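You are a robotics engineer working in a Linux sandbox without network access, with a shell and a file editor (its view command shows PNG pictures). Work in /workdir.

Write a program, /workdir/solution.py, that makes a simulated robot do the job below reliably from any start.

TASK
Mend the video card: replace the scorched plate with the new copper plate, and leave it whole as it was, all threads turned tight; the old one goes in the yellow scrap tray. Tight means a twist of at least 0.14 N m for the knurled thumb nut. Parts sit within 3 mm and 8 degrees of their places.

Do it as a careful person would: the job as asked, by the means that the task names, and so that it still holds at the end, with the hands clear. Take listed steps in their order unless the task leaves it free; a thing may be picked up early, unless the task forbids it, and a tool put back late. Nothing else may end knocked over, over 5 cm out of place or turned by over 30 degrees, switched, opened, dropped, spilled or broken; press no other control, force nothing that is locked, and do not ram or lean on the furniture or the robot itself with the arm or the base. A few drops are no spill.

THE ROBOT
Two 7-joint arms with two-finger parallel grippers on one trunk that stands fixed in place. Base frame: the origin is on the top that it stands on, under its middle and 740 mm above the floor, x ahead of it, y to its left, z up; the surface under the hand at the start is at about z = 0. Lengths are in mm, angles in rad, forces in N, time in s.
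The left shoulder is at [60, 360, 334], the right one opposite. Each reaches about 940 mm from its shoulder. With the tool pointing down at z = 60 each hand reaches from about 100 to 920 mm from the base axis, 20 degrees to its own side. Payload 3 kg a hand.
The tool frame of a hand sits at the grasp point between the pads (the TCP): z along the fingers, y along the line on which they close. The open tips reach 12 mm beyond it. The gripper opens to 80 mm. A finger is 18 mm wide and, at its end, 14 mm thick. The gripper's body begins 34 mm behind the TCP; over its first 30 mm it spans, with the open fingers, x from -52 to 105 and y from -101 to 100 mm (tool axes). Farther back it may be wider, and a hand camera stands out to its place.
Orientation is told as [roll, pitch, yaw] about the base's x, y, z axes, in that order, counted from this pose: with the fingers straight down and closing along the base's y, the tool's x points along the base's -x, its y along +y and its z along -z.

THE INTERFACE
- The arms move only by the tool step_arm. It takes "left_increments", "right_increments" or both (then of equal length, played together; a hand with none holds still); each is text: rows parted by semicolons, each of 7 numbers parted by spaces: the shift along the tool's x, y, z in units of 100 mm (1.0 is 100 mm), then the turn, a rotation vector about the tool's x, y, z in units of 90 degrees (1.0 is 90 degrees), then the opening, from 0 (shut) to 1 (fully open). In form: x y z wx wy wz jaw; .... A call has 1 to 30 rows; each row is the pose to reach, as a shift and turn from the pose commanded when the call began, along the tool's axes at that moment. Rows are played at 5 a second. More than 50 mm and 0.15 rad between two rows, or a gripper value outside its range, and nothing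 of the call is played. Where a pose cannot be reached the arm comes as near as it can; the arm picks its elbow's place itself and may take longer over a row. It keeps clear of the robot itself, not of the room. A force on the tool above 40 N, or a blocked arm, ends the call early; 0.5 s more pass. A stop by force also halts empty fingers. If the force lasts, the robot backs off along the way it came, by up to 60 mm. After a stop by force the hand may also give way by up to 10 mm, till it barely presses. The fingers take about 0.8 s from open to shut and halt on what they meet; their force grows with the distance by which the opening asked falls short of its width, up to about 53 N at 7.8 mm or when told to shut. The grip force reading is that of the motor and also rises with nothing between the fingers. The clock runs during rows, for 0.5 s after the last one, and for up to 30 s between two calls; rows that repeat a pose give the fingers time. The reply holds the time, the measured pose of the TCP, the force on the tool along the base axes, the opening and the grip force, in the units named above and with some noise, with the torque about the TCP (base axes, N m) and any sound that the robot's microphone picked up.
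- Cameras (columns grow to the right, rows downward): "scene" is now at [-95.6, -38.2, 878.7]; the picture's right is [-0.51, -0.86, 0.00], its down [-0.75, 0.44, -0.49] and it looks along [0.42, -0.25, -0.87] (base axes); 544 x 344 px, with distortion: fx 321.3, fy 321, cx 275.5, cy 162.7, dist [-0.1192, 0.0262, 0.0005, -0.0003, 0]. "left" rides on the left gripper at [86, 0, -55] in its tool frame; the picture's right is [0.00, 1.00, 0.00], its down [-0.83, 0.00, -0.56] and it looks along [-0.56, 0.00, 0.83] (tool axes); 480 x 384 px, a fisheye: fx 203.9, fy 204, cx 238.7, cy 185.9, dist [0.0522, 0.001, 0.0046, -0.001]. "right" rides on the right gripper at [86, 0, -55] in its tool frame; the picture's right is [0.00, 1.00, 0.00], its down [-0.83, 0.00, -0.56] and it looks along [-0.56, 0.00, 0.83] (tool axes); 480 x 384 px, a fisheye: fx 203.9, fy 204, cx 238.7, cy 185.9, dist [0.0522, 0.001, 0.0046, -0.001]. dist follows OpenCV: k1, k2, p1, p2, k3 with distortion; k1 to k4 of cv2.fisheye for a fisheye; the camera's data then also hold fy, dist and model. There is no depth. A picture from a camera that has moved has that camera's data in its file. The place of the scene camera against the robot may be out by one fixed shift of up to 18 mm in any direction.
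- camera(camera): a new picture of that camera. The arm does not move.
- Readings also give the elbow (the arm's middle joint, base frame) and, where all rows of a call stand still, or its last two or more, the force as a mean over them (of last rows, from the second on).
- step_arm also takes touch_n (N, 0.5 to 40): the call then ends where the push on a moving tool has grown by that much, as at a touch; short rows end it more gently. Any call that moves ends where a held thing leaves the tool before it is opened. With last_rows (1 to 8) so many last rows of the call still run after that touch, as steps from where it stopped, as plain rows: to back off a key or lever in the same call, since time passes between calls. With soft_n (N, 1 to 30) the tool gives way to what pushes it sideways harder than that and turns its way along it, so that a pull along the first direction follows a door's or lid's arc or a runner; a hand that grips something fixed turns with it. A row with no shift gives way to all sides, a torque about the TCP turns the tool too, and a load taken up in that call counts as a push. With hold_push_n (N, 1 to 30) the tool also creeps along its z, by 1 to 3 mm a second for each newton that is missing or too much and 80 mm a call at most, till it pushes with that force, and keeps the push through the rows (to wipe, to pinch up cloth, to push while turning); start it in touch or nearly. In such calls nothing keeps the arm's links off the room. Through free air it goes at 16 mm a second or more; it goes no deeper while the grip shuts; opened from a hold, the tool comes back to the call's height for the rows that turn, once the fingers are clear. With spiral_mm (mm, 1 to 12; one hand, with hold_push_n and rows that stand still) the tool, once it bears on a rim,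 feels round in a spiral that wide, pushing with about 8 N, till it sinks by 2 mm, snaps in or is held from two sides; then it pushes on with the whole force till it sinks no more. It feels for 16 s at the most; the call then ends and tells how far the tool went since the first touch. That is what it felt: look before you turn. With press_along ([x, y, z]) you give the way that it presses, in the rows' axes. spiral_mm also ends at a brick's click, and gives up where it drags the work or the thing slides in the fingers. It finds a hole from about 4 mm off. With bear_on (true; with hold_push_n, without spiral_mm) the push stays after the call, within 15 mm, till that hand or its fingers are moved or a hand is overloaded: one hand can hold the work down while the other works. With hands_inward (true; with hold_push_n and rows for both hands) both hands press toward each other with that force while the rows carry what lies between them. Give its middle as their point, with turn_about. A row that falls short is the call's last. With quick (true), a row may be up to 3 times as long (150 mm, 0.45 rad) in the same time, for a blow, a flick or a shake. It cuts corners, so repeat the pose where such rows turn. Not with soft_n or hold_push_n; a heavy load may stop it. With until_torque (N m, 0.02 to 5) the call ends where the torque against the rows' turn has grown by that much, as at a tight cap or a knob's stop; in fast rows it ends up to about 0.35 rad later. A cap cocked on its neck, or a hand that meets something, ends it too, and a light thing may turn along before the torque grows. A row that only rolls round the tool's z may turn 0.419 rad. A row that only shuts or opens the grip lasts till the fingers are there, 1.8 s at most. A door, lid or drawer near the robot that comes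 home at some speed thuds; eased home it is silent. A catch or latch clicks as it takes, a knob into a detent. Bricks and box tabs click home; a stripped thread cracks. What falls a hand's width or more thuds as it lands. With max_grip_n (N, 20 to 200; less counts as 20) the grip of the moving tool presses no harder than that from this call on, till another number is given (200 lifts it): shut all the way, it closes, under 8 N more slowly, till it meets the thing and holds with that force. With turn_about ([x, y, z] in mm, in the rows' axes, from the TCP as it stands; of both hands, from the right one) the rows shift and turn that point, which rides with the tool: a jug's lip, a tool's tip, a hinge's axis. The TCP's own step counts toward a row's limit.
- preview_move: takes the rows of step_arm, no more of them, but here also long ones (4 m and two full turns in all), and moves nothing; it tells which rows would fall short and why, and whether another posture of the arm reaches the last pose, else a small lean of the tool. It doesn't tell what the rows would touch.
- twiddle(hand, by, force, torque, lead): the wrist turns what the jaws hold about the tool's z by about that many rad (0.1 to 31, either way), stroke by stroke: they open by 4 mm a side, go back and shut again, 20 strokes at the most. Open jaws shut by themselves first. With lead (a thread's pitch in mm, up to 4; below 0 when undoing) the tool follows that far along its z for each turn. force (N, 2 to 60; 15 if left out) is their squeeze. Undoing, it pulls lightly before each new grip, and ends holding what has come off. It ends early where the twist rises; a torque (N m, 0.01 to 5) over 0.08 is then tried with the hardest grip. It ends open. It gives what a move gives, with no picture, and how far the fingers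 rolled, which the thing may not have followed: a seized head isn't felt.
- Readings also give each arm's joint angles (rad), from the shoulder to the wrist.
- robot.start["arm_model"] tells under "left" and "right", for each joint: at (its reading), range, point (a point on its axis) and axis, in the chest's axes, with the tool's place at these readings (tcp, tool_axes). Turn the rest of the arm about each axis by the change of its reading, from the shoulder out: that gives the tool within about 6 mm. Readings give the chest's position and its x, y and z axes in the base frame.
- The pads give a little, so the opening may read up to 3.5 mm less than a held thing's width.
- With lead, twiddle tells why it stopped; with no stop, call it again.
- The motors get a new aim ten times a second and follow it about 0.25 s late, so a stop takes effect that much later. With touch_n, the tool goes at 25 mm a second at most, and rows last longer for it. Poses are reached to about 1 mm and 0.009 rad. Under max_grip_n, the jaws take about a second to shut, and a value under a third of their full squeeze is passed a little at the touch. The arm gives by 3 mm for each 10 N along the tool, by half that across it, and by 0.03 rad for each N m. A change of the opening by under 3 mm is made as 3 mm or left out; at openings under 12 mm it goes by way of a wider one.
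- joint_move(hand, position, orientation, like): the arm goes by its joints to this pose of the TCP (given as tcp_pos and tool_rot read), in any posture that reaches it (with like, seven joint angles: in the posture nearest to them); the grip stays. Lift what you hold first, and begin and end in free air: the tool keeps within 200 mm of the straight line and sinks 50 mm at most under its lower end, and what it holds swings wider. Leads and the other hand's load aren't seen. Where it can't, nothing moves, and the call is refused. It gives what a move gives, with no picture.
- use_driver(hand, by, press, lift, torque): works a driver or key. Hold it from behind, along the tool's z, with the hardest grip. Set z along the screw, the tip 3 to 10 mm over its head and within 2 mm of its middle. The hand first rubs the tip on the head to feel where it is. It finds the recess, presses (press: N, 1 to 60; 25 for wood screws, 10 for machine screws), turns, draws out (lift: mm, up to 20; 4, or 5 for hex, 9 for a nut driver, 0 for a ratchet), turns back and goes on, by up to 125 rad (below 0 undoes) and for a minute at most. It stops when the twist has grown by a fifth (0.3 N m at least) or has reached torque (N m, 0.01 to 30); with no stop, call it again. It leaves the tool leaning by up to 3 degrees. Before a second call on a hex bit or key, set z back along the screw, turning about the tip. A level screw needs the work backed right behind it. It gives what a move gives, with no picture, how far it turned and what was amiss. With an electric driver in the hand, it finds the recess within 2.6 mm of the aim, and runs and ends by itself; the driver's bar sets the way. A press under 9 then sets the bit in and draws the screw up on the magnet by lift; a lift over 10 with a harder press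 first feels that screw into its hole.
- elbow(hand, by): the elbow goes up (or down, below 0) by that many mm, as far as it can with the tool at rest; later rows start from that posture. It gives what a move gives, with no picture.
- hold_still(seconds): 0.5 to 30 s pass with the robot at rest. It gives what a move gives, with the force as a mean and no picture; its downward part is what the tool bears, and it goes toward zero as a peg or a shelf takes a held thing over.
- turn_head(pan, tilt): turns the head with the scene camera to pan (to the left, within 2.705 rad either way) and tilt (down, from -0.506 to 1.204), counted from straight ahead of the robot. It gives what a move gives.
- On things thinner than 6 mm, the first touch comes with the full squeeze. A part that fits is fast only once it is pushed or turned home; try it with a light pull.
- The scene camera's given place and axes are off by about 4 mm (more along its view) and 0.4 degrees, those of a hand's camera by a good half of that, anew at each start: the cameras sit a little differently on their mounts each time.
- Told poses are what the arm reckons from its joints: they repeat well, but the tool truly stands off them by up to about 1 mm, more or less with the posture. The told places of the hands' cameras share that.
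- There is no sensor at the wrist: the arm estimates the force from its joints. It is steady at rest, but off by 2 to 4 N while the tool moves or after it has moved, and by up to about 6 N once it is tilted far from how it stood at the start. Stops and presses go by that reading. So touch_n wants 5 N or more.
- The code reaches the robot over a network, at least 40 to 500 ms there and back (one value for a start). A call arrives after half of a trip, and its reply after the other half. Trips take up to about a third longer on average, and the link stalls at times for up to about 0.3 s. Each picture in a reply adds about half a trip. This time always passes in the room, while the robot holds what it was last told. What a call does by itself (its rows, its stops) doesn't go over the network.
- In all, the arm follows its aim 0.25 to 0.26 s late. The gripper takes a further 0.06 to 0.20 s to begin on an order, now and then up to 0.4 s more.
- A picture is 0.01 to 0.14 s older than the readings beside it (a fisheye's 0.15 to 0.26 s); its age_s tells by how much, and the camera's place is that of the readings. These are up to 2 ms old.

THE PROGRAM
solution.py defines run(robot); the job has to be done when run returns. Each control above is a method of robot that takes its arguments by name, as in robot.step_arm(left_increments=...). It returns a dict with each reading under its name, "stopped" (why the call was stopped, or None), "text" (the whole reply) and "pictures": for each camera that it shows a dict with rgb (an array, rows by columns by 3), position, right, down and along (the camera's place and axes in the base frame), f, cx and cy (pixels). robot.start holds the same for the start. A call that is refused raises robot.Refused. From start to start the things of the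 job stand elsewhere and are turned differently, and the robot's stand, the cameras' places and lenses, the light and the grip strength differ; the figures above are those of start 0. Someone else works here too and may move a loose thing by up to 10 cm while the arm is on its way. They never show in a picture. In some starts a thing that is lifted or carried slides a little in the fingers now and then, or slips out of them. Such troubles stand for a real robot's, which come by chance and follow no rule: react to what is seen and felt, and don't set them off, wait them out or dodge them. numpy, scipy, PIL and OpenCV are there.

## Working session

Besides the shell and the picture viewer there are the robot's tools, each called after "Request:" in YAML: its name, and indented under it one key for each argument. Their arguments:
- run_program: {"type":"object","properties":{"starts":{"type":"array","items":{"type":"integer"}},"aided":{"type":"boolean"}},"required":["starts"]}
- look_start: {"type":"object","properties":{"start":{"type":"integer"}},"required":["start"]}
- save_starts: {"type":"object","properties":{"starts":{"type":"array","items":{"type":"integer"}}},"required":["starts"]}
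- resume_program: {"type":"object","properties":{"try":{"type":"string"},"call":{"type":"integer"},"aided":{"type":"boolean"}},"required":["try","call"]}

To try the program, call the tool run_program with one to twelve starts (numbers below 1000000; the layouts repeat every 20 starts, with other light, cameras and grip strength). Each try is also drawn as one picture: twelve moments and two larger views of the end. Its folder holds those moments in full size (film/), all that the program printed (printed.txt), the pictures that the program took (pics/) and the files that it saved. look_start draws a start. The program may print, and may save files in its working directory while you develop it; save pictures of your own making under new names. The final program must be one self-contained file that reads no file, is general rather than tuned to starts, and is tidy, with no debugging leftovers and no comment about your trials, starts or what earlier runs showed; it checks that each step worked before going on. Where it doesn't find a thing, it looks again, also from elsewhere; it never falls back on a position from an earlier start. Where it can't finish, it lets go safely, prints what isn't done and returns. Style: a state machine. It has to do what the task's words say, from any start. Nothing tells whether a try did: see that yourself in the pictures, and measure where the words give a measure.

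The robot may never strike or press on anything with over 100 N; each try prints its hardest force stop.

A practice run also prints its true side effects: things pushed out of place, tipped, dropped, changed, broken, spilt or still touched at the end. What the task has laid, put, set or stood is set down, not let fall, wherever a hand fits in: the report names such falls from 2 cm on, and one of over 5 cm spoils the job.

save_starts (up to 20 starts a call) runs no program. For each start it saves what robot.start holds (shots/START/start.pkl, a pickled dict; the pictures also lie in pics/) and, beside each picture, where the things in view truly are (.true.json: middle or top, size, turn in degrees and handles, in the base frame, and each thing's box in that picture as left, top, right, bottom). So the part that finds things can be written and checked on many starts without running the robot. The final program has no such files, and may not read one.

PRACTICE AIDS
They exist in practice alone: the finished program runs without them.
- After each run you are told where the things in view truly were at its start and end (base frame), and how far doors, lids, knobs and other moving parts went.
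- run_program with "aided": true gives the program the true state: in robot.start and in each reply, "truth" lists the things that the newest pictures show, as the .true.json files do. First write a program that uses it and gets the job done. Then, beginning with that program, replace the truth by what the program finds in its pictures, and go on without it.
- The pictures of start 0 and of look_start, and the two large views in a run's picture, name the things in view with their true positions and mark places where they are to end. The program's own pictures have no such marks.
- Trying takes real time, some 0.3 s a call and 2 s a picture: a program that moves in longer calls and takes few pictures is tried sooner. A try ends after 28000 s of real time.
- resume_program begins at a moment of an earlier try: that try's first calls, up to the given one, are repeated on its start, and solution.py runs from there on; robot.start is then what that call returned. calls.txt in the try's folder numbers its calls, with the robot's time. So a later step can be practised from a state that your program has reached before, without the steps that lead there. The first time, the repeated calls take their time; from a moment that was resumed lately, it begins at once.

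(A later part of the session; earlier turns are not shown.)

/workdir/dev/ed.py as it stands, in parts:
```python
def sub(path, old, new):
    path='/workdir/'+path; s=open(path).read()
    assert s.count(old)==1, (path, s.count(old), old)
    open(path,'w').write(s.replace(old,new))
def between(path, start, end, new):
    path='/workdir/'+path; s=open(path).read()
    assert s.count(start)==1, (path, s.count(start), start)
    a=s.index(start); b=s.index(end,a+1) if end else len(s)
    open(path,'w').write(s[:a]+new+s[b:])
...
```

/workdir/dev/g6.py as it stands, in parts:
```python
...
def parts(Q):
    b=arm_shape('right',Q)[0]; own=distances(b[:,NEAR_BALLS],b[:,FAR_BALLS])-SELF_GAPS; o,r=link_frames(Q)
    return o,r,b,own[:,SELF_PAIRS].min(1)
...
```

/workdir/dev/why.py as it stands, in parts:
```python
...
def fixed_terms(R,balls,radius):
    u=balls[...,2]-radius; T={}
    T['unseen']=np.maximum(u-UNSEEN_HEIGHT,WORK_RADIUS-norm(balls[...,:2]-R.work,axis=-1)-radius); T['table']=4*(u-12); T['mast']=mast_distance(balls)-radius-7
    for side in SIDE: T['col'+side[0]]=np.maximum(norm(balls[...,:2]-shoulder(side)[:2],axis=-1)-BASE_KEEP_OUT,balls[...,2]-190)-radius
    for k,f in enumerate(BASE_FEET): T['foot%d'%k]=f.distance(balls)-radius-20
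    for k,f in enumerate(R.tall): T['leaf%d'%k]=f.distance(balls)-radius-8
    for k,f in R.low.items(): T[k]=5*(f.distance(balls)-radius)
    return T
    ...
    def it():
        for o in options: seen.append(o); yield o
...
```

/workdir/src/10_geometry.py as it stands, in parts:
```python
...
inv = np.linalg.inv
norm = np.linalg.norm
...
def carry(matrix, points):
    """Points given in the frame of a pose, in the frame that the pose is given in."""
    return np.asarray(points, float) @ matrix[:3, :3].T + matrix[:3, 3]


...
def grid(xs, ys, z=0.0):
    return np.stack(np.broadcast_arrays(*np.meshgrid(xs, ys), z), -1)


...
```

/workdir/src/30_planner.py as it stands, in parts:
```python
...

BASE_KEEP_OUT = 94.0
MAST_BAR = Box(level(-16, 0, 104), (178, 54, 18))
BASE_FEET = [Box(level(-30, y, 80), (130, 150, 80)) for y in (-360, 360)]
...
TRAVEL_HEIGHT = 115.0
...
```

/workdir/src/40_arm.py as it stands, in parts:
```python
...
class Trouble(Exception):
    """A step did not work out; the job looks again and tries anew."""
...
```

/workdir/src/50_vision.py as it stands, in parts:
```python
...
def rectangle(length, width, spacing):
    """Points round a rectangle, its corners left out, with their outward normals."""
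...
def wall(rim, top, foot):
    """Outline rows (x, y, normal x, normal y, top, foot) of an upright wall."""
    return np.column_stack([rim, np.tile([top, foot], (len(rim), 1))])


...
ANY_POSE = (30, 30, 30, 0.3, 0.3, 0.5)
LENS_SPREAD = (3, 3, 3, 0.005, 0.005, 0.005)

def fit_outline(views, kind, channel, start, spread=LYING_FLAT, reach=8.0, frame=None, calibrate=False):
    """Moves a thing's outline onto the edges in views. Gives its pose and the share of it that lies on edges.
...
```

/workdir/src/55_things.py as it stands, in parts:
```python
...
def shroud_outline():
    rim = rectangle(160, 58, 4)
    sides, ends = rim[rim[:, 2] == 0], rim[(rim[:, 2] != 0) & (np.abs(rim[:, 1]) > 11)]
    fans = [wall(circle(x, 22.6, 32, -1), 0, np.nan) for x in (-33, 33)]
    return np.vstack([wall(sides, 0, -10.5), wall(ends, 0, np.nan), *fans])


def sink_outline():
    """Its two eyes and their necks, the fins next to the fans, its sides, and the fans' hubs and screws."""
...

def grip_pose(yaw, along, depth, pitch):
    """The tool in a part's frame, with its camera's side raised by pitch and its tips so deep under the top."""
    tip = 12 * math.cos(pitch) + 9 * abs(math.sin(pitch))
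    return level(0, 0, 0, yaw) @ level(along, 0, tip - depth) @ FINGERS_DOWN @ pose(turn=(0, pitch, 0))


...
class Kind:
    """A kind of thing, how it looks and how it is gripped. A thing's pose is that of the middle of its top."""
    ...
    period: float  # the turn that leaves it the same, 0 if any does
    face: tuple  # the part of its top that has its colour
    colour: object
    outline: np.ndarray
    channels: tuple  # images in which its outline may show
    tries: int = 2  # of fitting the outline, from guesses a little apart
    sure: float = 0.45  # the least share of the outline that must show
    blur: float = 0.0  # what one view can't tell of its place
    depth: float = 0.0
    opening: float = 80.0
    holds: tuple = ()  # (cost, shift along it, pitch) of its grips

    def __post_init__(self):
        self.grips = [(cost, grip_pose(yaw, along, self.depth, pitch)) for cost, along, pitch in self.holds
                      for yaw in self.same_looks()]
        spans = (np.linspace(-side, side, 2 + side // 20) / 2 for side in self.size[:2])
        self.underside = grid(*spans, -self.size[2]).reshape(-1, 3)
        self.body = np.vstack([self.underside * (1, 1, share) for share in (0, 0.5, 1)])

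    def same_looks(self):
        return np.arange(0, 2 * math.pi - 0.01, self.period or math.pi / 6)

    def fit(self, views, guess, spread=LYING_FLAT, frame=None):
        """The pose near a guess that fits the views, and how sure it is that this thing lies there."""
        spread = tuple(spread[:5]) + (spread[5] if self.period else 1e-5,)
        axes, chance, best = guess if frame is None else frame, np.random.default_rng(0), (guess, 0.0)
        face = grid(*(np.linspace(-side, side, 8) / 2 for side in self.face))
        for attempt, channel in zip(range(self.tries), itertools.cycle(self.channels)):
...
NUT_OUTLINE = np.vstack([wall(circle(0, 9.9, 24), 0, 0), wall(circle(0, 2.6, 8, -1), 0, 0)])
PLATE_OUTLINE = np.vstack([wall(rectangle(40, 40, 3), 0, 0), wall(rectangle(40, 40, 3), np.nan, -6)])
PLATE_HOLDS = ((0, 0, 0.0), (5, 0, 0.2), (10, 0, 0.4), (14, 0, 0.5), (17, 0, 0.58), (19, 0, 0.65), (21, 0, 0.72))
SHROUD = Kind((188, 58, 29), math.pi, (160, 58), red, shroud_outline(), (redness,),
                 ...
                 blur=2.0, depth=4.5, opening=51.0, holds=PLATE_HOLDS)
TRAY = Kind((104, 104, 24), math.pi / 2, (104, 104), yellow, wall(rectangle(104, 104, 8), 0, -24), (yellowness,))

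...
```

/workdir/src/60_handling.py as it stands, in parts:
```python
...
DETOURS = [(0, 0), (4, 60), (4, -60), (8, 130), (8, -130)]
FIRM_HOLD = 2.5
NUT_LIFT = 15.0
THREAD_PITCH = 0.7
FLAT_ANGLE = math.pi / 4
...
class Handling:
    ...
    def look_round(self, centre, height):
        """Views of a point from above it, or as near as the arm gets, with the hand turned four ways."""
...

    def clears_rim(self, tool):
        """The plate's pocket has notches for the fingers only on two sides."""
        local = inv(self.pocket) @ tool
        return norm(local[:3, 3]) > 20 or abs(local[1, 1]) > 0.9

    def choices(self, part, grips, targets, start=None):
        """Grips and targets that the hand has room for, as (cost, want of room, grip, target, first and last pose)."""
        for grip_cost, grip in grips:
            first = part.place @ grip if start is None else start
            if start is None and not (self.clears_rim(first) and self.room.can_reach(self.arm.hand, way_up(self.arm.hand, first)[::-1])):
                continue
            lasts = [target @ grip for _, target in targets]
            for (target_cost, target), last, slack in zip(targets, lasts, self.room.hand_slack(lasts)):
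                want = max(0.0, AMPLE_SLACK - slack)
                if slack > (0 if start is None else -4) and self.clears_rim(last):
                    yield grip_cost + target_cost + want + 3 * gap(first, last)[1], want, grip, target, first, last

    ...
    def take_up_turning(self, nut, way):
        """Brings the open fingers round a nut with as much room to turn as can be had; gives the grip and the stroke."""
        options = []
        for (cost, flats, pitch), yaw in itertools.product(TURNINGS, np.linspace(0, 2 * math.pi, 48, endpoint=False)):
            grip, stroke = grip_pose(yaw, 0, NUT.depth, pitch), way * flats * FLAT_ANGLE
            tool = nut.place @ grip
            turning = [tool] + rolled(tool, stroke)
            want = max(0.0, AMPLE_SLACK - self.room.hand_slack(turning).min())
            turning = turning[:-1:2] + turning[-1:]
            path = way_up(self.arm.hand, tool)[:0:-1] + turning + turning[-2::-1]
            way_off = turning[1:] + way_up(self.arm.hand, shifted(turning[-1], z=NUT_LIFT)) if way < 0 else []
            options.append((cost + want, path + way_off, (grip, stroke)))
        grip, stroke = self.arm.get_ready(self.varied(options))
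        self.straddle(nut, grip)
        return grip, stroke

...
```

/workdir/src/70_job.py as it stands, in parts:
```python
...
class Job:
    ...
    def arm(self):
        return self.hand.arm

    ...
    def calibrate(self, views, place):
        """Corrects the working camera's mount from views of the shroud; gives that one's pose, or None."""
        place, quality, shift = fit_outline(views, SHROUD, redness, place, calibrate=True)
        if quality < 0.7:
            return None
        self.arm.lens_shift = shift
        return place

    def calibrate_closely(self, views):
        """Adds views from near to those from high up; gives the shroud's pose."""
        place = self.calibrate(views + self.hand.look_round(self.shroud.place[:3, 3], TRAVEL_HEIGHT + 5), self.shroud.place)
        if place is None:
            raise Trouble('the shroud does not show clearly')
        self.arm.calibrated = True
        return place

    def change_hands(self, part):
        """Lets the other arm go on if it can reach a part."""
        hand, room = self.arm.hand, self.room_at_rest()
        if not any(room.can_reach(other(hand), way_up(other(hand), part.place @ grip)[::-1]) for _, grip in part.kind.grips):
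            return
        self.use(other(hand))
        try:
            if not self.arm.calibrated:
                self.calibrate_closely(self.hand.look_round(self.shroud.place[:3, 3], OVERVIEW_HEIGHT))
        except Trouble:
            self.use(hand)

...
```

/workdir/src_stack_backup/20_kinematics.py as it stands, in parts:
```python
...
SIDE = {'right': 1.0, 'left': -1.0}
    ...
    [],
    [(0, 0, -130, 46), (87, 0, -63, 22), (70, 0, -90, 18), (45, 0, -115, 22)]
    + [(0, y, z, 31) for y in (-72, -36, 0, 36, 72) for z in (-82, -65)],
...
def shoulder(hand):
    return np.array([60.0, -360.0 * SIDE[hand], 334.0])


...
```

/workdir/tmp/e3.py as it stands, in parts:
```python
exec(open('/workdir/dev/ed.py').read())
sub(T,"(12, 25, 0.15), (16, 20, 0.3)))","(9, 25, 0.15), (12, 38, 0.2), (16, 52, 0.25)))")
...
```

```bash
cd /workdir && cat dev/tail.py dev/dry.py dev/all.sh dev/build.sh dev/ed.py dev/t32.py; ls dev runs
```

```text
# ---- development tracing
import pickle, time, traceback
np.set_printoptions(linewidth=220, suppress=True, precision=2)
FITS, LOG, TR = [], [], open('trace.txt', 'w')
def rep(m): return np.r_[m[:3, 3], np.degrees(turn_of(m))].round(2)
def trace(*a): print(*a, file=TR, flush=True)
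class Spy:
    def __init__(self, robot):
        self.r, self.start, self.Refused, self.n, self.clock, self.truth = robot, robot.start, robot.Refused, 0, 0, {}
        self.cpu = time.process_time()
    def __getattr__(self, name):
        f = getattr(self.r, name)
        def call(**k):
            self.n += 1
            if self.clock > TIME_CAP: raise SystemError('time cap')
            t_before = self.clock + time.process_time() - self.cpu
            try: r = f(**k)
            except self.Refused as e:
                trace('   #%d' % self.n, name, 'REFUSED', np.array(k.get('like', [])), np.array(k.get('position', [])), str(e)[:200]); raise
            self.clock = r.get('clock', self.clock); self.cpu = time.process_time()
            T = r.get('truth') or []
            T = [t for t in (T if isinstance(T, list) else T['things']) if 'centre' in t]
            if name == 'camera':
                arm = JOB.arms.get(k['camera'])
                LOG.append(dict(n=self.n, cam=k['camera'], pic=r['pictures'][k['camera']], truth=T, state=STATE[0], tool=arm and arm.tool.copy(), width=arm and arm.width, shift=arm and arm.lens_shift.copy(), white=arm and np.median(arm.whites, 0)))
                trace('   #%d picture %d' % (self.n, len(LOG) - 1), '; '.join('%s %s y%s t%s' % (t['name'].split()[0] if 'plate' in t['name'] else t['name'].split()[-1], t['centre'], t['yaw'], t['tilt']) for t in T if any(w in t['name'] for w in WATCH[0])))
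            elif name == 'preview_move':
                if 'short' in r['text']: trace('   #%d preview' % self.n, r['text'][:230])
            else:
                h = k.get('hand') or ('left' if 'left_increments' in k else 'right')
                opt = {a: b for a, b in k.items() if 'incr' not in a and a not in ('hand', 'position', 'orientation', 'like', 'press_along')}
                rows = k.get(h + '_increments', '').count(';') + 1
                extra = ' | '.join(l for l in r['text'].split('\n') if not l.startswith(('left', 'right', 'chest', 'head', 'clock')))[:260]
                trace('   #%d t%.0f %s %s' % (self.n, self.clock, h[0], 'rows%d' % rows if name == 'step_arm' else name), opt or '', r[h + '_tcp_pos'], r[h + '_tool_rot'], 'F', r[h + '_force'], 'Mz', r[h + '_moment'][2], 'w', r[h + '_grip_width'], np.array(r[h + '_joint angles']), 'dev %.2f' % np.abs(np.array(k['like']) - r[h + '_joint angles']).max() if name == 'joint_move' else '', extra)
            return r
        return call
STATE, WATCH = [''], [()]
def wrap_method(cls, name, before=None, after=None):
    f = getattr(cls, name)
    def g(self, *a, **k):
        if before: before(self, *a, **k)
        t0 = time.process_time()
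        r = f(self, *a, **k)
        if after: after(self, r, time.process_time() - t0, *a, **k)
        return r
    setattr(cls, name, g)
for _s in State:
    if hasattr(Job, _s.name.lower()):
        def _b(self, _s=_s):
            STATE[0] = _s.name; trace('==', _s.name, self.part and self.part.name, self.arm.hand, 't%.0f' % self.robot.clock)
            if _s.name == 'RECOVER': return
            WATCH[0] = ('nut',) if 'NUT' in _s.name else ('shroud', 'sink', 'fan') if 'COOLER' in _s.name else ('scorched', 'tray') if 'OLD' in _s.name else ('copper',) if 'NEW' in _s.name else ()
        wrap_method(Job, _s.name.lower(), _b)
KINDS = {id(v): k for k, v in globals().items() if isinstance(v, Kind)}
wrap_method(Kind, 'fit', after=lambda s, r, t, views, place, *a, **k: (trace('  fit', KINDS[id(s)], len(views), rep(r[0]), 'q%.2f' % r[1], 'moved', rep(inv(place) @ r[0])), FITS.append((KINDS[id(s)], len(LOG), len(views), place, a, r))))
wrap_method(Room, 'plans', after=lambda s, r, t, *a, **k: trace('  plans', len(r), '%.1fs' % t, *([r[0][0], 'slack %.1f' % s.slack_along(a[0], [r[0][0]], r[0][1][:1] + densify(r[0][1], 30, 0.3))[0]] if r else [])))
wrap_method(Handling, 'slide', after=lambda s, r, t: trace('  slide %.2f' % r, rep(s.held)))
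wrap_method(Handling, 'insert', after=lambda s, r, t, target, *a: trace('  insert', r, 'over %.2f' % s.height_over(target), rep(inv(target) @ s.arm.tool @ s.held)))
wrap_method(Job, 'calibrate', after=lambda s, r, t, *a: trace('  calibrated', r is not None and rep(r), s.arm.lens_shift * [1, 1, 1, 1000, 1000, 1000]))
wrap_method(Job, 'ease', after=lambda s, r, t, h: trace('  ease', h, round(r, 1), '%.1fs' % t))
_leaf = find_leaflet
def find_leaflet(views, card):
    r = _leaf(views, card); trace('  leaflet', None if r is None else rep(r @ level(0, 96.5))); return r
_print = print
def print(*a, **k):
    _print(*a, **k)
    if 'file' not in k: _print('PRINT', *a, file=TR, flush=True)
def run(robot):
    global JOB
    spy = Spy(robot); JOB = Job(spy)
    try: JOB.run()
    except Exception:
        trace(traceback.format_exc()); _print(traceback.format_exc()[-600:])
    finally:
        pickle.dump(LOG, open('log.pkl', 'wb')); pickle.dump(FITS, open('fits.pkl', 'wb')); _print('end t%.0f calls %d' % (spy.clock, spy.n))
MOST_TROUBLES_IN_A_STEP = 4
TIME_CAP = 1700
"""Offline dry run of the planning for a layout."""
exec(open('/workdir/dev/t12.py').read().split("if __name__")[0])
import inspect
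class Bot:
    class Refused(Exception): pass
    def __init__(s,i): s.start=pickle.load(open(f'/workdir/shots/{i}/start.pkl','rb'))
OUT=[]; SWITCH=[True]
def say(*a): OUT.append(' '.join(str(x) for x in a))
def fam(q): return ('F+' if q[4]>1.7 else 'F-' if q[4]<-1.7 else 'n')
def play(self,rows,**o):
    tools=densify([self.tool]+[t for t,_ in rows],30,0.3)
    c=follow(self.hand,[self.joints],tools)[0]
    self.minslack=min(getattr(self,'minslack',99),self.room.slack(self.hand,c).min())
    if np.isnan(c[-1]).any():
        k=np.isnan(c[:,0]).argmax(); say('SHORT',[f.function for f in inspect.stack()[1:5]],'%d/%d'%(k,len(c)),tools[k][:3,3].round(),c[k-1] if k else self.joints)
        if k: self.joints=self.room.joints[self.hand]=c[k-1]; self.tool=tools[k-1]
        self.aim=self.tool.copy(); return False
    self.joints=self.room.joints[self.hand]=c[-1]; self.aim,self.jaw=rows[-1]; self.tool=self.aim.copy(); self.stopped=None
    return True
def hop(self,q):
    self.joints=self.room.joints[self.hand]=q; self.aim=tool_pose(self.hand,q); self.tool=self.aim.copy(); self.hops=getattr(self,'hops',0)+1; return True
Arm.play,Arm.hop,Arm.can_follow,Arm.look=play,hop,(lambda s,p:True),(lambda s:None)
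Kind.fit=lambda s,v,p,*a,**k:(p,1.0)
Handling.holds=lambda s,k:True
Handling.slide=lambda s:0.0
def set_down(s,t): s.arm.move(t@inv(s.held)); s.release()
def insert(s,t,*a): s.arm.move(t@inv(s.held)); return True
Handling.set_down,Handling.insert=set_down,insert
_lifts=Handling.lifts
def lifts(s,*a): say('HIGH'); return _lifts(s,*a)
Handling.lifts=lifts
def make(i,force=None):
    room,card,L=room_for(i); job=Job(Bot(i)); R=job.room
    def colour(views,c,points):
        p=carry(inv(card),points); m=(p[...,0]>-310)|(p[...,1]<-75); m&=(p[...,1]>-340)&(p[...,1]<400)
        for f in [Box(level(10, y, 80), (210, 190, 80)) for y in (-360, 360)]: m&=f.ground_distance(points)>0
        m&=np.min([s.ground_distance(points) for s in room.tall[:1]+[Box(card,(262,86,1)),Box(tray,(104,104,1)),Box(L['copper plate']@level(39,0),(150,70,1))]],0)>0
        m&=norm(points[...,:2],axis=-1)>55
        return m[None]*1.0
    globals()['colour_at']=colour
    tray=card@level(288,121,24)
    def survey():
        for arm in job.arms.values(): arm.rise(345)
        job.use(min(SIDE,key=lambda h:norm(card[:3,3]-shoulder(h))))
        job.hand.look_round(card[:3,3],OVERVIEW_HEIGHT)
        R.tall=room.tall; job.tray.begin_at(tray); job.new_plate.begin_at(at_height(L['copper plate'],19)); job.note_card(card)
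        e={h:round(job.ease(h),1) for h in SIDE}; best=force or max(SIDE,key=e.get); say(e)
        if best!=job.arm.hand: job.use(best); job.hand.look_round(card[:3,3],OVERVIEW_HEIGHT)
        say('low views',len(job.hand.look_round(card[:3,3],TRAVEL_HEIGHT+5)))
        job.surveyed=True
    def undo():
        g,s=job.hand.take_up_turning(job.part,-1); say('stroke %.1f tilt %.2f'%(s,tilt_of(g))); a=job.arm; a.play([(t,0) for t in rolled(a.aim,s,9)])
        job.part.put(a.tool@inv(g)); job.hand.lift(job.part,g)
    def tighten():
        g,s=job.hand.take_up_turning(job.part,1); say('stroke %.1f tilt %.2f'%(s,tilt_of(g))); job.part.put(job.part.home); job.part.tight=True
    job.survey,job.undo_nut,job.tighten_nut=survey,undo,tighten
    return job,card
def dry(i,force=None,until=None,verbose=True):
    job,card=make(i,force); state=State.SURVEY; short=[]; failed=None
    while state is not State.DONE and state is not until:
        t0=time.time(); OUT.clear(); part=job.part; name=state.name+(str(job.nuts.index(part)) if 'NUT' in state.name else '')
        for a in job.arms.values(): a.hops=0; a.minslack=99
        try: getattr(job,state.name.lower())(); state,job.part=job.next_step()
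        except Trouble as e:
            print(i,job.arm.hand,name,'TROUBLE',e,*OUT,'%.0fs'%(time.time()-t0),flush=True)
            if failed==name or job.hand.carried is not None or not SWITCH[0]: break
            failed=name; job.use(other(job.arm.hand)); short.append('<'+job.arm.hand+'>'); continue
        line='%s %s hops %d slack %.0f %.0fs'%(name,fam(job.arm.joints),job.arm.hops,job.arm.minslack,time.time()-t0)
        if verbose: print(i,job.arm.hand,line,*OUT,rep(inv(card)@part.place)[[0,1,5]].round() if 'PARK' in name else '',flush=True)
        short.append('!'*('HIGH' in OUT)+'S'*any('SHORT' in o for o in OUT)+'%s/%d/%.0f/%.0fs'%(fam(job.arm.joints),job.arm.hops,job.arm.minslack,time.time()-t0))
    if not verbose: print(i,job.arm.hand,state.name,*short,flush=True)
    return job,card
if __name__=='__main__' and sys.argv[0].endswith('dry.py'):
    for a in sys.argv[1].split(','):
        dry(int(a.rstrip('lr')),{'l':'left','r':'right'}.get(a[-1]),verbose=len(sys.argv)>2)
#!/bin/bash
export OMP_NUM_THREADS=1; cd /workdir
python3 dev/dry.py ${1:-0,1,2,3,10,11,13,14,17,18} $3 > tmp/d1.txt 2>&1 &
python3 dev/dry.py ${2:-4,6,9,5,7,8,12,19,15,16} $3 > tmp/d2.txt 2>&1; wait; cat tmp/d1.txt tmp/d2.txt
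#!/bin/bash
# build.sh dev|final [extra files]
cd /workdir; mode=$1; shift
if [ $mode = final ]; then cat src/*.py > solution.py; else cat src/*.py dev/tail.py "$@" > solution.py; fi
python3 -m py_compile solution.py && wc -l solution.py
def sub(path, old, new):
    path='/workdir/'+path; s=open(path).read()
    assert s.count(old)==1, (path, s.count(old), old)
    open(path,'w').write(s.replace(old,new))
def between(path, start, end, new):
    path='/workdir/'+path; s=open(path).read()
    assert s.count(start)==1, (path, s.count(start), start)
    a=s.index(start); b=s.index(end,a+1) if end else len(s)
    open(path,'w').write(s[:a]+new+s[b:])
K,P,A,V,T,H,J=('src/'+n+'.py' for n in ('20_kinematics','30_planner','40_arm','50_vision','55_things','60_handling','70_job'))
exec(open('/workdir/dev/lib.py').read())
def sv(q):
    o,r=link_frames(np.array(q)); ax=r[:7,:,2]*JOINT_SIGNS[:,None]
    J=np.concatenate([np.cross(ax,o[-1:]-o[:7])/1000,ax],-1); U,s,V=np.linalg.svd(J.T); return s[-1].round(3),U[:,-1].round(2)
if __name__=='__main__' and sys.argv[0].endswith('t32.py'):
  for q in ([0.83,0.18,0.66,2.75,2.,-0.1,-2.1],[0.64,0.12,0.82,2.88,1.45,0.,-1.93],[-0.63,-0.14,2.1,2.94,0.74,0.18,-1.34],[-0.81,-0.09,2.22,2.95,0.53,0.15,-1.99],[0.15,0.1,0.95,2.96,-0.56,0.15,-0.44],[1.18,0.25,0.07,2.6,-0.05,0.29,1.83],[-0.18,0.65,1.19,2.61,-1.22,0.65,-1.87],[-0.3,0.12,0.44,2.86,2.82,-0.19,1.23],[2.66,-0.18,-2.03,2.9,2.33,-0.22,1.81],[-0.07,0.41,1.213,2.555,-0.763,0.571,-2.524],[-0.518,0.288,1.452,2.724,2.459,-0.475,-1.592],[0.665, 0.204, 0.058, 1.913, -0.014, 1.025, 0.73]): print(q,*sv(q))
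dev:
all.sh
base.py
build.sh
c1.py
dry.py
ed.py
ex1.py
ex2.py
ex3.py
ex4.py
ex5.py
ex6.py
exlib.py
f1.py
g1.py
g2.py
g3.py
g4.py
g5.py
g6.py
kin.py
kin_fit.py
l1.py
l2.py
lib.py
low.py
mont.py
mv.py
only_survey.py
ortho.py
rl.py
t1.py
t10.py
t11.py
t12.py
t13.py
t14.py
t15.py
t16.py
t17.py
t2.py
t20.py
t21.py
t22.py
t23.py
t24.py
t25.py
t26.py
t27.py
t28.py
t2lib.py
t3.py
t30.py
t31.py
t32.py
t4.py
t40.py
t41.py
t42.py
t43.py
t5.py
t6.py
t7.py
t8.py
t9.py
tail.py
top.py
tr.sh
v1.py
v2.py
v3.py
vlib.py
w2.py
why.py
x7.py
x8.py
x9.py
x_base.py
x_guard.py
x_hops.py
x_own.py
x_sink.py
x_sink2.py
x_sink3.py
xlib.py

runs:
002_start15
003_start4
004_start7
005_start7
006_start7
007_start11
007_start7
008_start11
008_start7
009_start12
009_start5
009_start7
009_start8
010_start18
010_start27
010_start32
011_start32
012_start32
013_start0
013_start11
013_start13
013_start15
013_start16
013_start17
013_start18
013_start19
013_start4
013_start5
014_start18
015_start4
015_start5
016_start0
016_start13
016_start15
016_start19
016_start4
016_start5
017_start0
017_start15
017_start16
017_start18
018_start0
018_start1
019_start0
020_start0
021_start0
022_start0
022_start5
023_start0
023_start5
024_start9
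025_start13
025_start19
025_start5
025_start6
026_start20
026_start23
026_start24
026_start28
026_start29
026_start31
026_start33
026_start36
026_start37
026_start38
026_start39
026_start47
027_start0
027_start1
027_start11
027_start13
027_start14
027_start17
027_start18
027_start2
```

```bash
cd /workdir && cp -r src tmp/src_before_A && cat > tmp/e1.py <<'EOF'
exec(open('/workdir/dev/ed.py').read())
# A
sub(V,"LENS_SPREAD = (3, 3, 3, 0.005, 0.005, 0.005)","LENS_SPREAD = (3, 3, 3, 0.001, 0.001, 0.001)")
between(J,"    def calibrate_closely(self, views):","    def change_hands",'''    def calibrate_closely(self, views):
        """Adds views from near to those from high up; gives the shroud's pose as the near ones show it."""
        near = self.hand.look_round(self.shroud.place[:3, 3], TRAVEL_HEIGHT + 5)
        place = self.calibrate(views + near, self.shroud.place)
        if place is None:
            raise Trouble('the shroud does not show clearly')
        self.arm.calibrated = True
        return fit_outline(near, SHROUD, redness, place, reach=4.0)[0]

''')
# B
sub(P,"BASE_KEEP_OUT = 94.0\n","COLUMNS = np.array([(66.0, -354.0), (66.0, 354.0)])\nCOLUMN_KEEP_OUT = 98.5\n")
sub(P,'''        for side in SIDE:
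            column = norm(balls[..., :2] - shoulder(side)[:2], axis=-1) - BASE_KEEP_OUT
            parts.append(np.maximum(column, balls[..., 2] - 190))
''','''        parts += [np.maximum(norm(balls[..., :2] - column, axis=-1) - COLUMN_KEEP_OUT, balls[..., 2] - 190)
                  for column in COLUMNS]
''')
sub(K,"[(0, 0, -130, 46), (87, 0, -63, 22),","[(0, 0, -130, 46), (-7, 0, -82, 48), (87, 0, -63, 22),")
# C
between(T,"    depth: float = 0.0\n","    def same_looks",'''    opening: float = 80.0
    holds: tuple = ()  # (cost, depth, shift along it, pitch) of its grips

    def __post_init__(self):
        self.grips = [(cost, grip_pose(yaw, *hold)) for cost, *hold in self.holds for yaw in self.same_looks()]
        self.depth = max((hold[1] for hold in self.holds), default=0.0)
        spans = (np.linspace(-side, side, 2 + side // 20) / 2 for side in self.size[:2])
        self.underside = grid(*spans, -self.size[2]).reshape(-1, 3)
        self.body = np.vstack([self.underside * (1, 1, share) for share in (0, 0.5, 1)])

''')
sub(T,"def grip_pose(yaw, along, depth, pitch):","def grip_pose(yaw, depth, along, pitch):")
sub(H,"grip_pose(yaw, 0, NUT.depth, pitch)","grip_pose(yaw, NUT.depth, 0, pitch)")
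between(T,"PLATE_HOLDS = ","TRAY = Kind",'''PLATE_HOLDS = ((0, 4.5, 0, 0.0), (5, 4.5, 0, 0.2), (10, 4.5, 0, 0.4))
SHROUD = Kind((188, 58, 29), math.pi, (160, 58), red, shroud_outline(), (redness,),
              holds=((0, 11, 0, 0.0), (6, 11, 15, 0.0), (8, 11, 0, 0.15), (9, 11, 25, 0.15), (12, 11, 38, 0.2),
                     (16, 11, 52, 0.25), (18, 11, 52, 0.4)))
SINK = Kind((188, 58, 28), math.pi, (118, 52), grey, sink_outline(), (any_colour, whiteness), tries=24, sure=0.55,
            holds=((0, 24, 0, 0.15), (3, 24, 12, 0.2), (7, 24, 24, 0.25), (13, 24, 36, 0.3), (19, 24, 48, 0.35)))
NUT = Kind((20, 20, 24), 0, (17, 17), pale, NUT_OUTLINE, (whiteness, any_colour), tries=12, sure=0.6, blur=2.5,
           opening=38.0, holds=((0, 20, 0, 0.0), (5, 20, 0, -0.12), (9, 20, 0, 0.25)))
NEW_PLATE = Kind((40, 40, 6), math.pi / 2, (40, 40), copper, PLATE_OUTLINE, (any_colour, warmth), tries=8,
                 opening=51.0, holds=PLATE_HOLDS + ((12, 3.3, 0, 0.0),))
OLD_PLATE = Kind((40, 40, 6), math.pi / 2, (40, 40), brown, wall(rectangle(40, 40, 3), 0, np.nan), (warmth, darkness),
                 blur=2.0, opening=51.0, holds=PLATE_HOLDS + ((14, 2.8, 0, 0.0),))
''')
between(H,"    def clears_rim(self, tool):","    def choices",'''    def clears_rim(self, tool):
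        """The plate's pocket has notches for the fingers only on two sides; on the others they stay above its rim."""
        local = inv(self.pocket) @ tool
        tips = carry(local, [(-9, 0, 12), (9, 0, 12)])
        return norm(local[:3, 3]) > 20 or abs(local[1, 1]) > 0.9 or tips[:, 2].min() > -RIM_DEPTH

''')
sub(H,"FIRM_HOLD = 2.5\n","FIRM_HOLD = 2.5\nRIM_DEPTH = 3.6\n")
EOF
python3 tmp/e1.py && cat dev/why.py dev/lib.py | head -80; grep -n "^==\|PRINT" runs/026_start33/trace.txt | cut -c1-160
```

```text
exec(open("/workdir/dev/top.py").read())
def fixed_terms(R,balls,radius):
    u=balls[...,2]-radius; T={}
    T['unseen']=np.maximum(u-UNSEEN_HEIGHT,WORK_RADIUS-norm(balls[...,:2]-R.work,axis=-1)-radius); T['table']=4*(u-12); T['mast']=mast_distance(balls)-radius-7
    for side in SIDE: T['col'+side[0]]=np.maximum(norm(balls[...,:2]-shoulder(side)[:2],axis=-1)-BASE_KEEP_OUT,balls[...,2]-190)-radius
    for k,f in enumerate(BASE_FEET): T['foot%d'%k]=f.distance(balls)-radius-20
    for k,f in enumerate(R.tall): T['leaf%d'%k]=f.distance(balls)-radius-8
    for k,f in R.low.items(): T[k]=5*(f.distance(balls)-radius)
    return T
def worst(R,hand,q):
    if np.isnan(q).any(): return 'nan'
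    balls,tcp,down=arm_shape(hand,q)
    own=distances(balls[NEAR_BALLS],balls[FAR_BALLS])-SELF_GAPS
    T={'q%d'%(k+1):v for k,v in enumerate(200*np.minimum(q-JOINT_LOW,JOINT_HIGH-q)-8)}; k2=sorted(T,key=T.get); T[k2[0]]=max(T[k2[0]],min(T[k2[1]]-10,9)); T['own']=own[SELF_PAIRS].min(); T['straight']=100*(q[3]-.5)
    T['partner']=((distances(balls[MOVING_BALLS],arm_shape(other(hand),R.joints[other(hand)])[0])-BALL_RADIUS).min(-1)-BALL_RADIUS[MOVING_BALLS]-25).min()
    for k,v in fixed_terms(R,balls[MOVING_BALLS],BALL_RADIUS[MOVING_BALLS]).items(): T[k+'/L%d'%BALL_LINK[MOVING_BALLS][v.argmin()]]=v.min()
    k=min(T,key=T.get); return '%s %.0f'%(k,T[k])
def why(R,hand,path,here=None):
    tools=path[:1]+densify(path,30,0.3); hs=R.hand_slack(tools)
    if hs.min()<=0:
        k=hs.argmin(); T=fixed_terms(R,carry(tools[k],BALL_CENTRE[HAND_BALLS]),BALL_RADIUS[HAND_BALLS]); n=min(T,key=lambda n:T[n].min())
        return 'hand %s %.0f at %d/%d %s'%(n,hs.min(),k,len(tools),tools[k][:3,3].round())
    P=postures_at(hand,tools[0]) if here is None else here[None]
    if here is None:
        P=P[np.abs(P[:,2])<2.3]
        if not len(P): return 'no posture'
        s=R.slack(hand,P,True)
        if s.max()<=0: return 'start '+worst(R,hand,P[s.argmax()])+' (%.0f)'%s.max()
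        P=P[s>0]
    C=follow(hand,P,tools); S=R.slack(hand,C); b=S.min(-1).argmax(); k=S[b].argmin()
    if S[b].min()<-900: b=(S>0).cumprod(1).sum(1).argmax(); k=(S[b]>0).argmin()
    return '%s %s at %d/%d %s %s (of %d)'%('OK' if S[b].min()>0 else 'path',worst(R,hand,C[b,k]),k,len(tools),tools[k][:3,3].round(),C[b,k],len(P))
LAST=[]; SWITCH[0]=not sys.argv[0].endswith('why.py')
_plans=Room.plans
def plans(s,hand,options,wanted,from_here=False):
    seen=[]
    def it():
        for o in options: seen.append(o); yield o
    r=_plans(s,hand,it(),wanted,from_here)
    LAST[:]=[copy.copy(s),dict(s.low),hand,seen,s.joints[hand].copy() if from_here else None,r]; return r
Room.plans=plans
import inspect
_play=Arm.play
def play2(self,rows,**o):
    tools=densify([self.tool]+[t for t,_ in rows],30,0.3); c=follow(self.hand,[self.joints],tools)[0]; s=self.room.slack(self.hand,c)
    if s.min()<LOWEST[0]:
        k=s.argmin(); print('    low',[f.function for f in inspect.stack()[1:5]],worst(self.room,self.hand,c[k]),'%d/%d'%(k,len(c)),tools[k][:3,3].round(),'tilt %.2f'%tilt_of(tools[k]),c[k],'from',self.joints)
    return _play(self,rows,**o)
LOWEST=[-3]; Arm.play=play2
if __name__=='__main__' and sys.argv[0].endswith('why.py'):
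    for a in sys.argv[1].split(','):
        job,card=dry(int(a.rstrip('lr')),{'l':'left','r':'right'}.get(a[-1]),verbose=False)
        R,low,hand,seen,here,r=LAST; R.low=low; n=int(sys.argv[2]) if len(sys.argv)>2 else 15
        print('  options',len(seen),'found',len(r),'here',here)
        out=[(c,why(R,hand,p,here)) for c,p,d in seen[:400]]
        import collections; print('  ',collections.Counter(' '.join(w.split()[:2]) for c,w in out).most_common(8))
        out=[o for o in out if not o[1].startswith('hand')] or out
        for c,w in out[::max(1,len(out)//n)]: print('   %.1f'%c,w)
import glob,sys,json,pickle,time
for _f in sorted(glob.glob('/workdir/src/*.py')):
    exec(compile(open(_f).read(),_f,'exec'))
np.set_printoptions(linewidth=200,suppress=True,precision=2)
def trace(*a): pass
LEAF={15:None,16:None}
def layout(i):
    T=[]
    for f in glob.glob(f'/workdir/shots/{i}/pics/*.true.json'): T+=json.load(open(f))['things']
    out={}
    for t in T:
        if 'centre' in t: out.setdefault(t['name'],level(*t['centre'],math.radians(t['yaw'])))
    return out
1:== SURVEY None right t0
56:== UNDO_NUT first nut right t86
116:== PARK_NUT first nut right t233
127:== UNDO_NUT second nut right t254
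161:PRINT Trouble at "undo the thumb nuts": the fingers could not turn the second nut.
162:== RECOVER second nut right t331
222:== UNDO_NUT second nut right t413
245:PRINT Trouble at "undo the thumb nuts": the fingers could not turn the second nut.
246:== RECOVER second nut right t463
299:== PARK_NUT second nut right t510
302:PRINT Trouble at "take the thumb nuts off": the arm found no way.
303:== RECOVER second nut right t510
305:== PARK_NUT second nut right t517
308:PRINT Trouble at "take the thumb nuts off": the arm found no way.
309:== RECOVER second nut right t517
311:== PARK_NUT second nut right t519
314:PRINT Trouble at "take the thumb nuts off": the arm found no way.
315:== RECOVER second nut right t519
317:== PARK_NUT second nut right t520
320:PRINT Trouble at "take the thumb nuts off": the arm found no way.
321:== RECOVER second nut right t520
323:== PARK_NUT second nut right t522
326:PRINT Trouble at "take the thumb nuts off": the arm found no way.
340:PRINT Not done: take the thumb nuts off; take the shroud and the heat sink off; put the scorched plate in the tray; fit the copper plate; put the heat sink 
```

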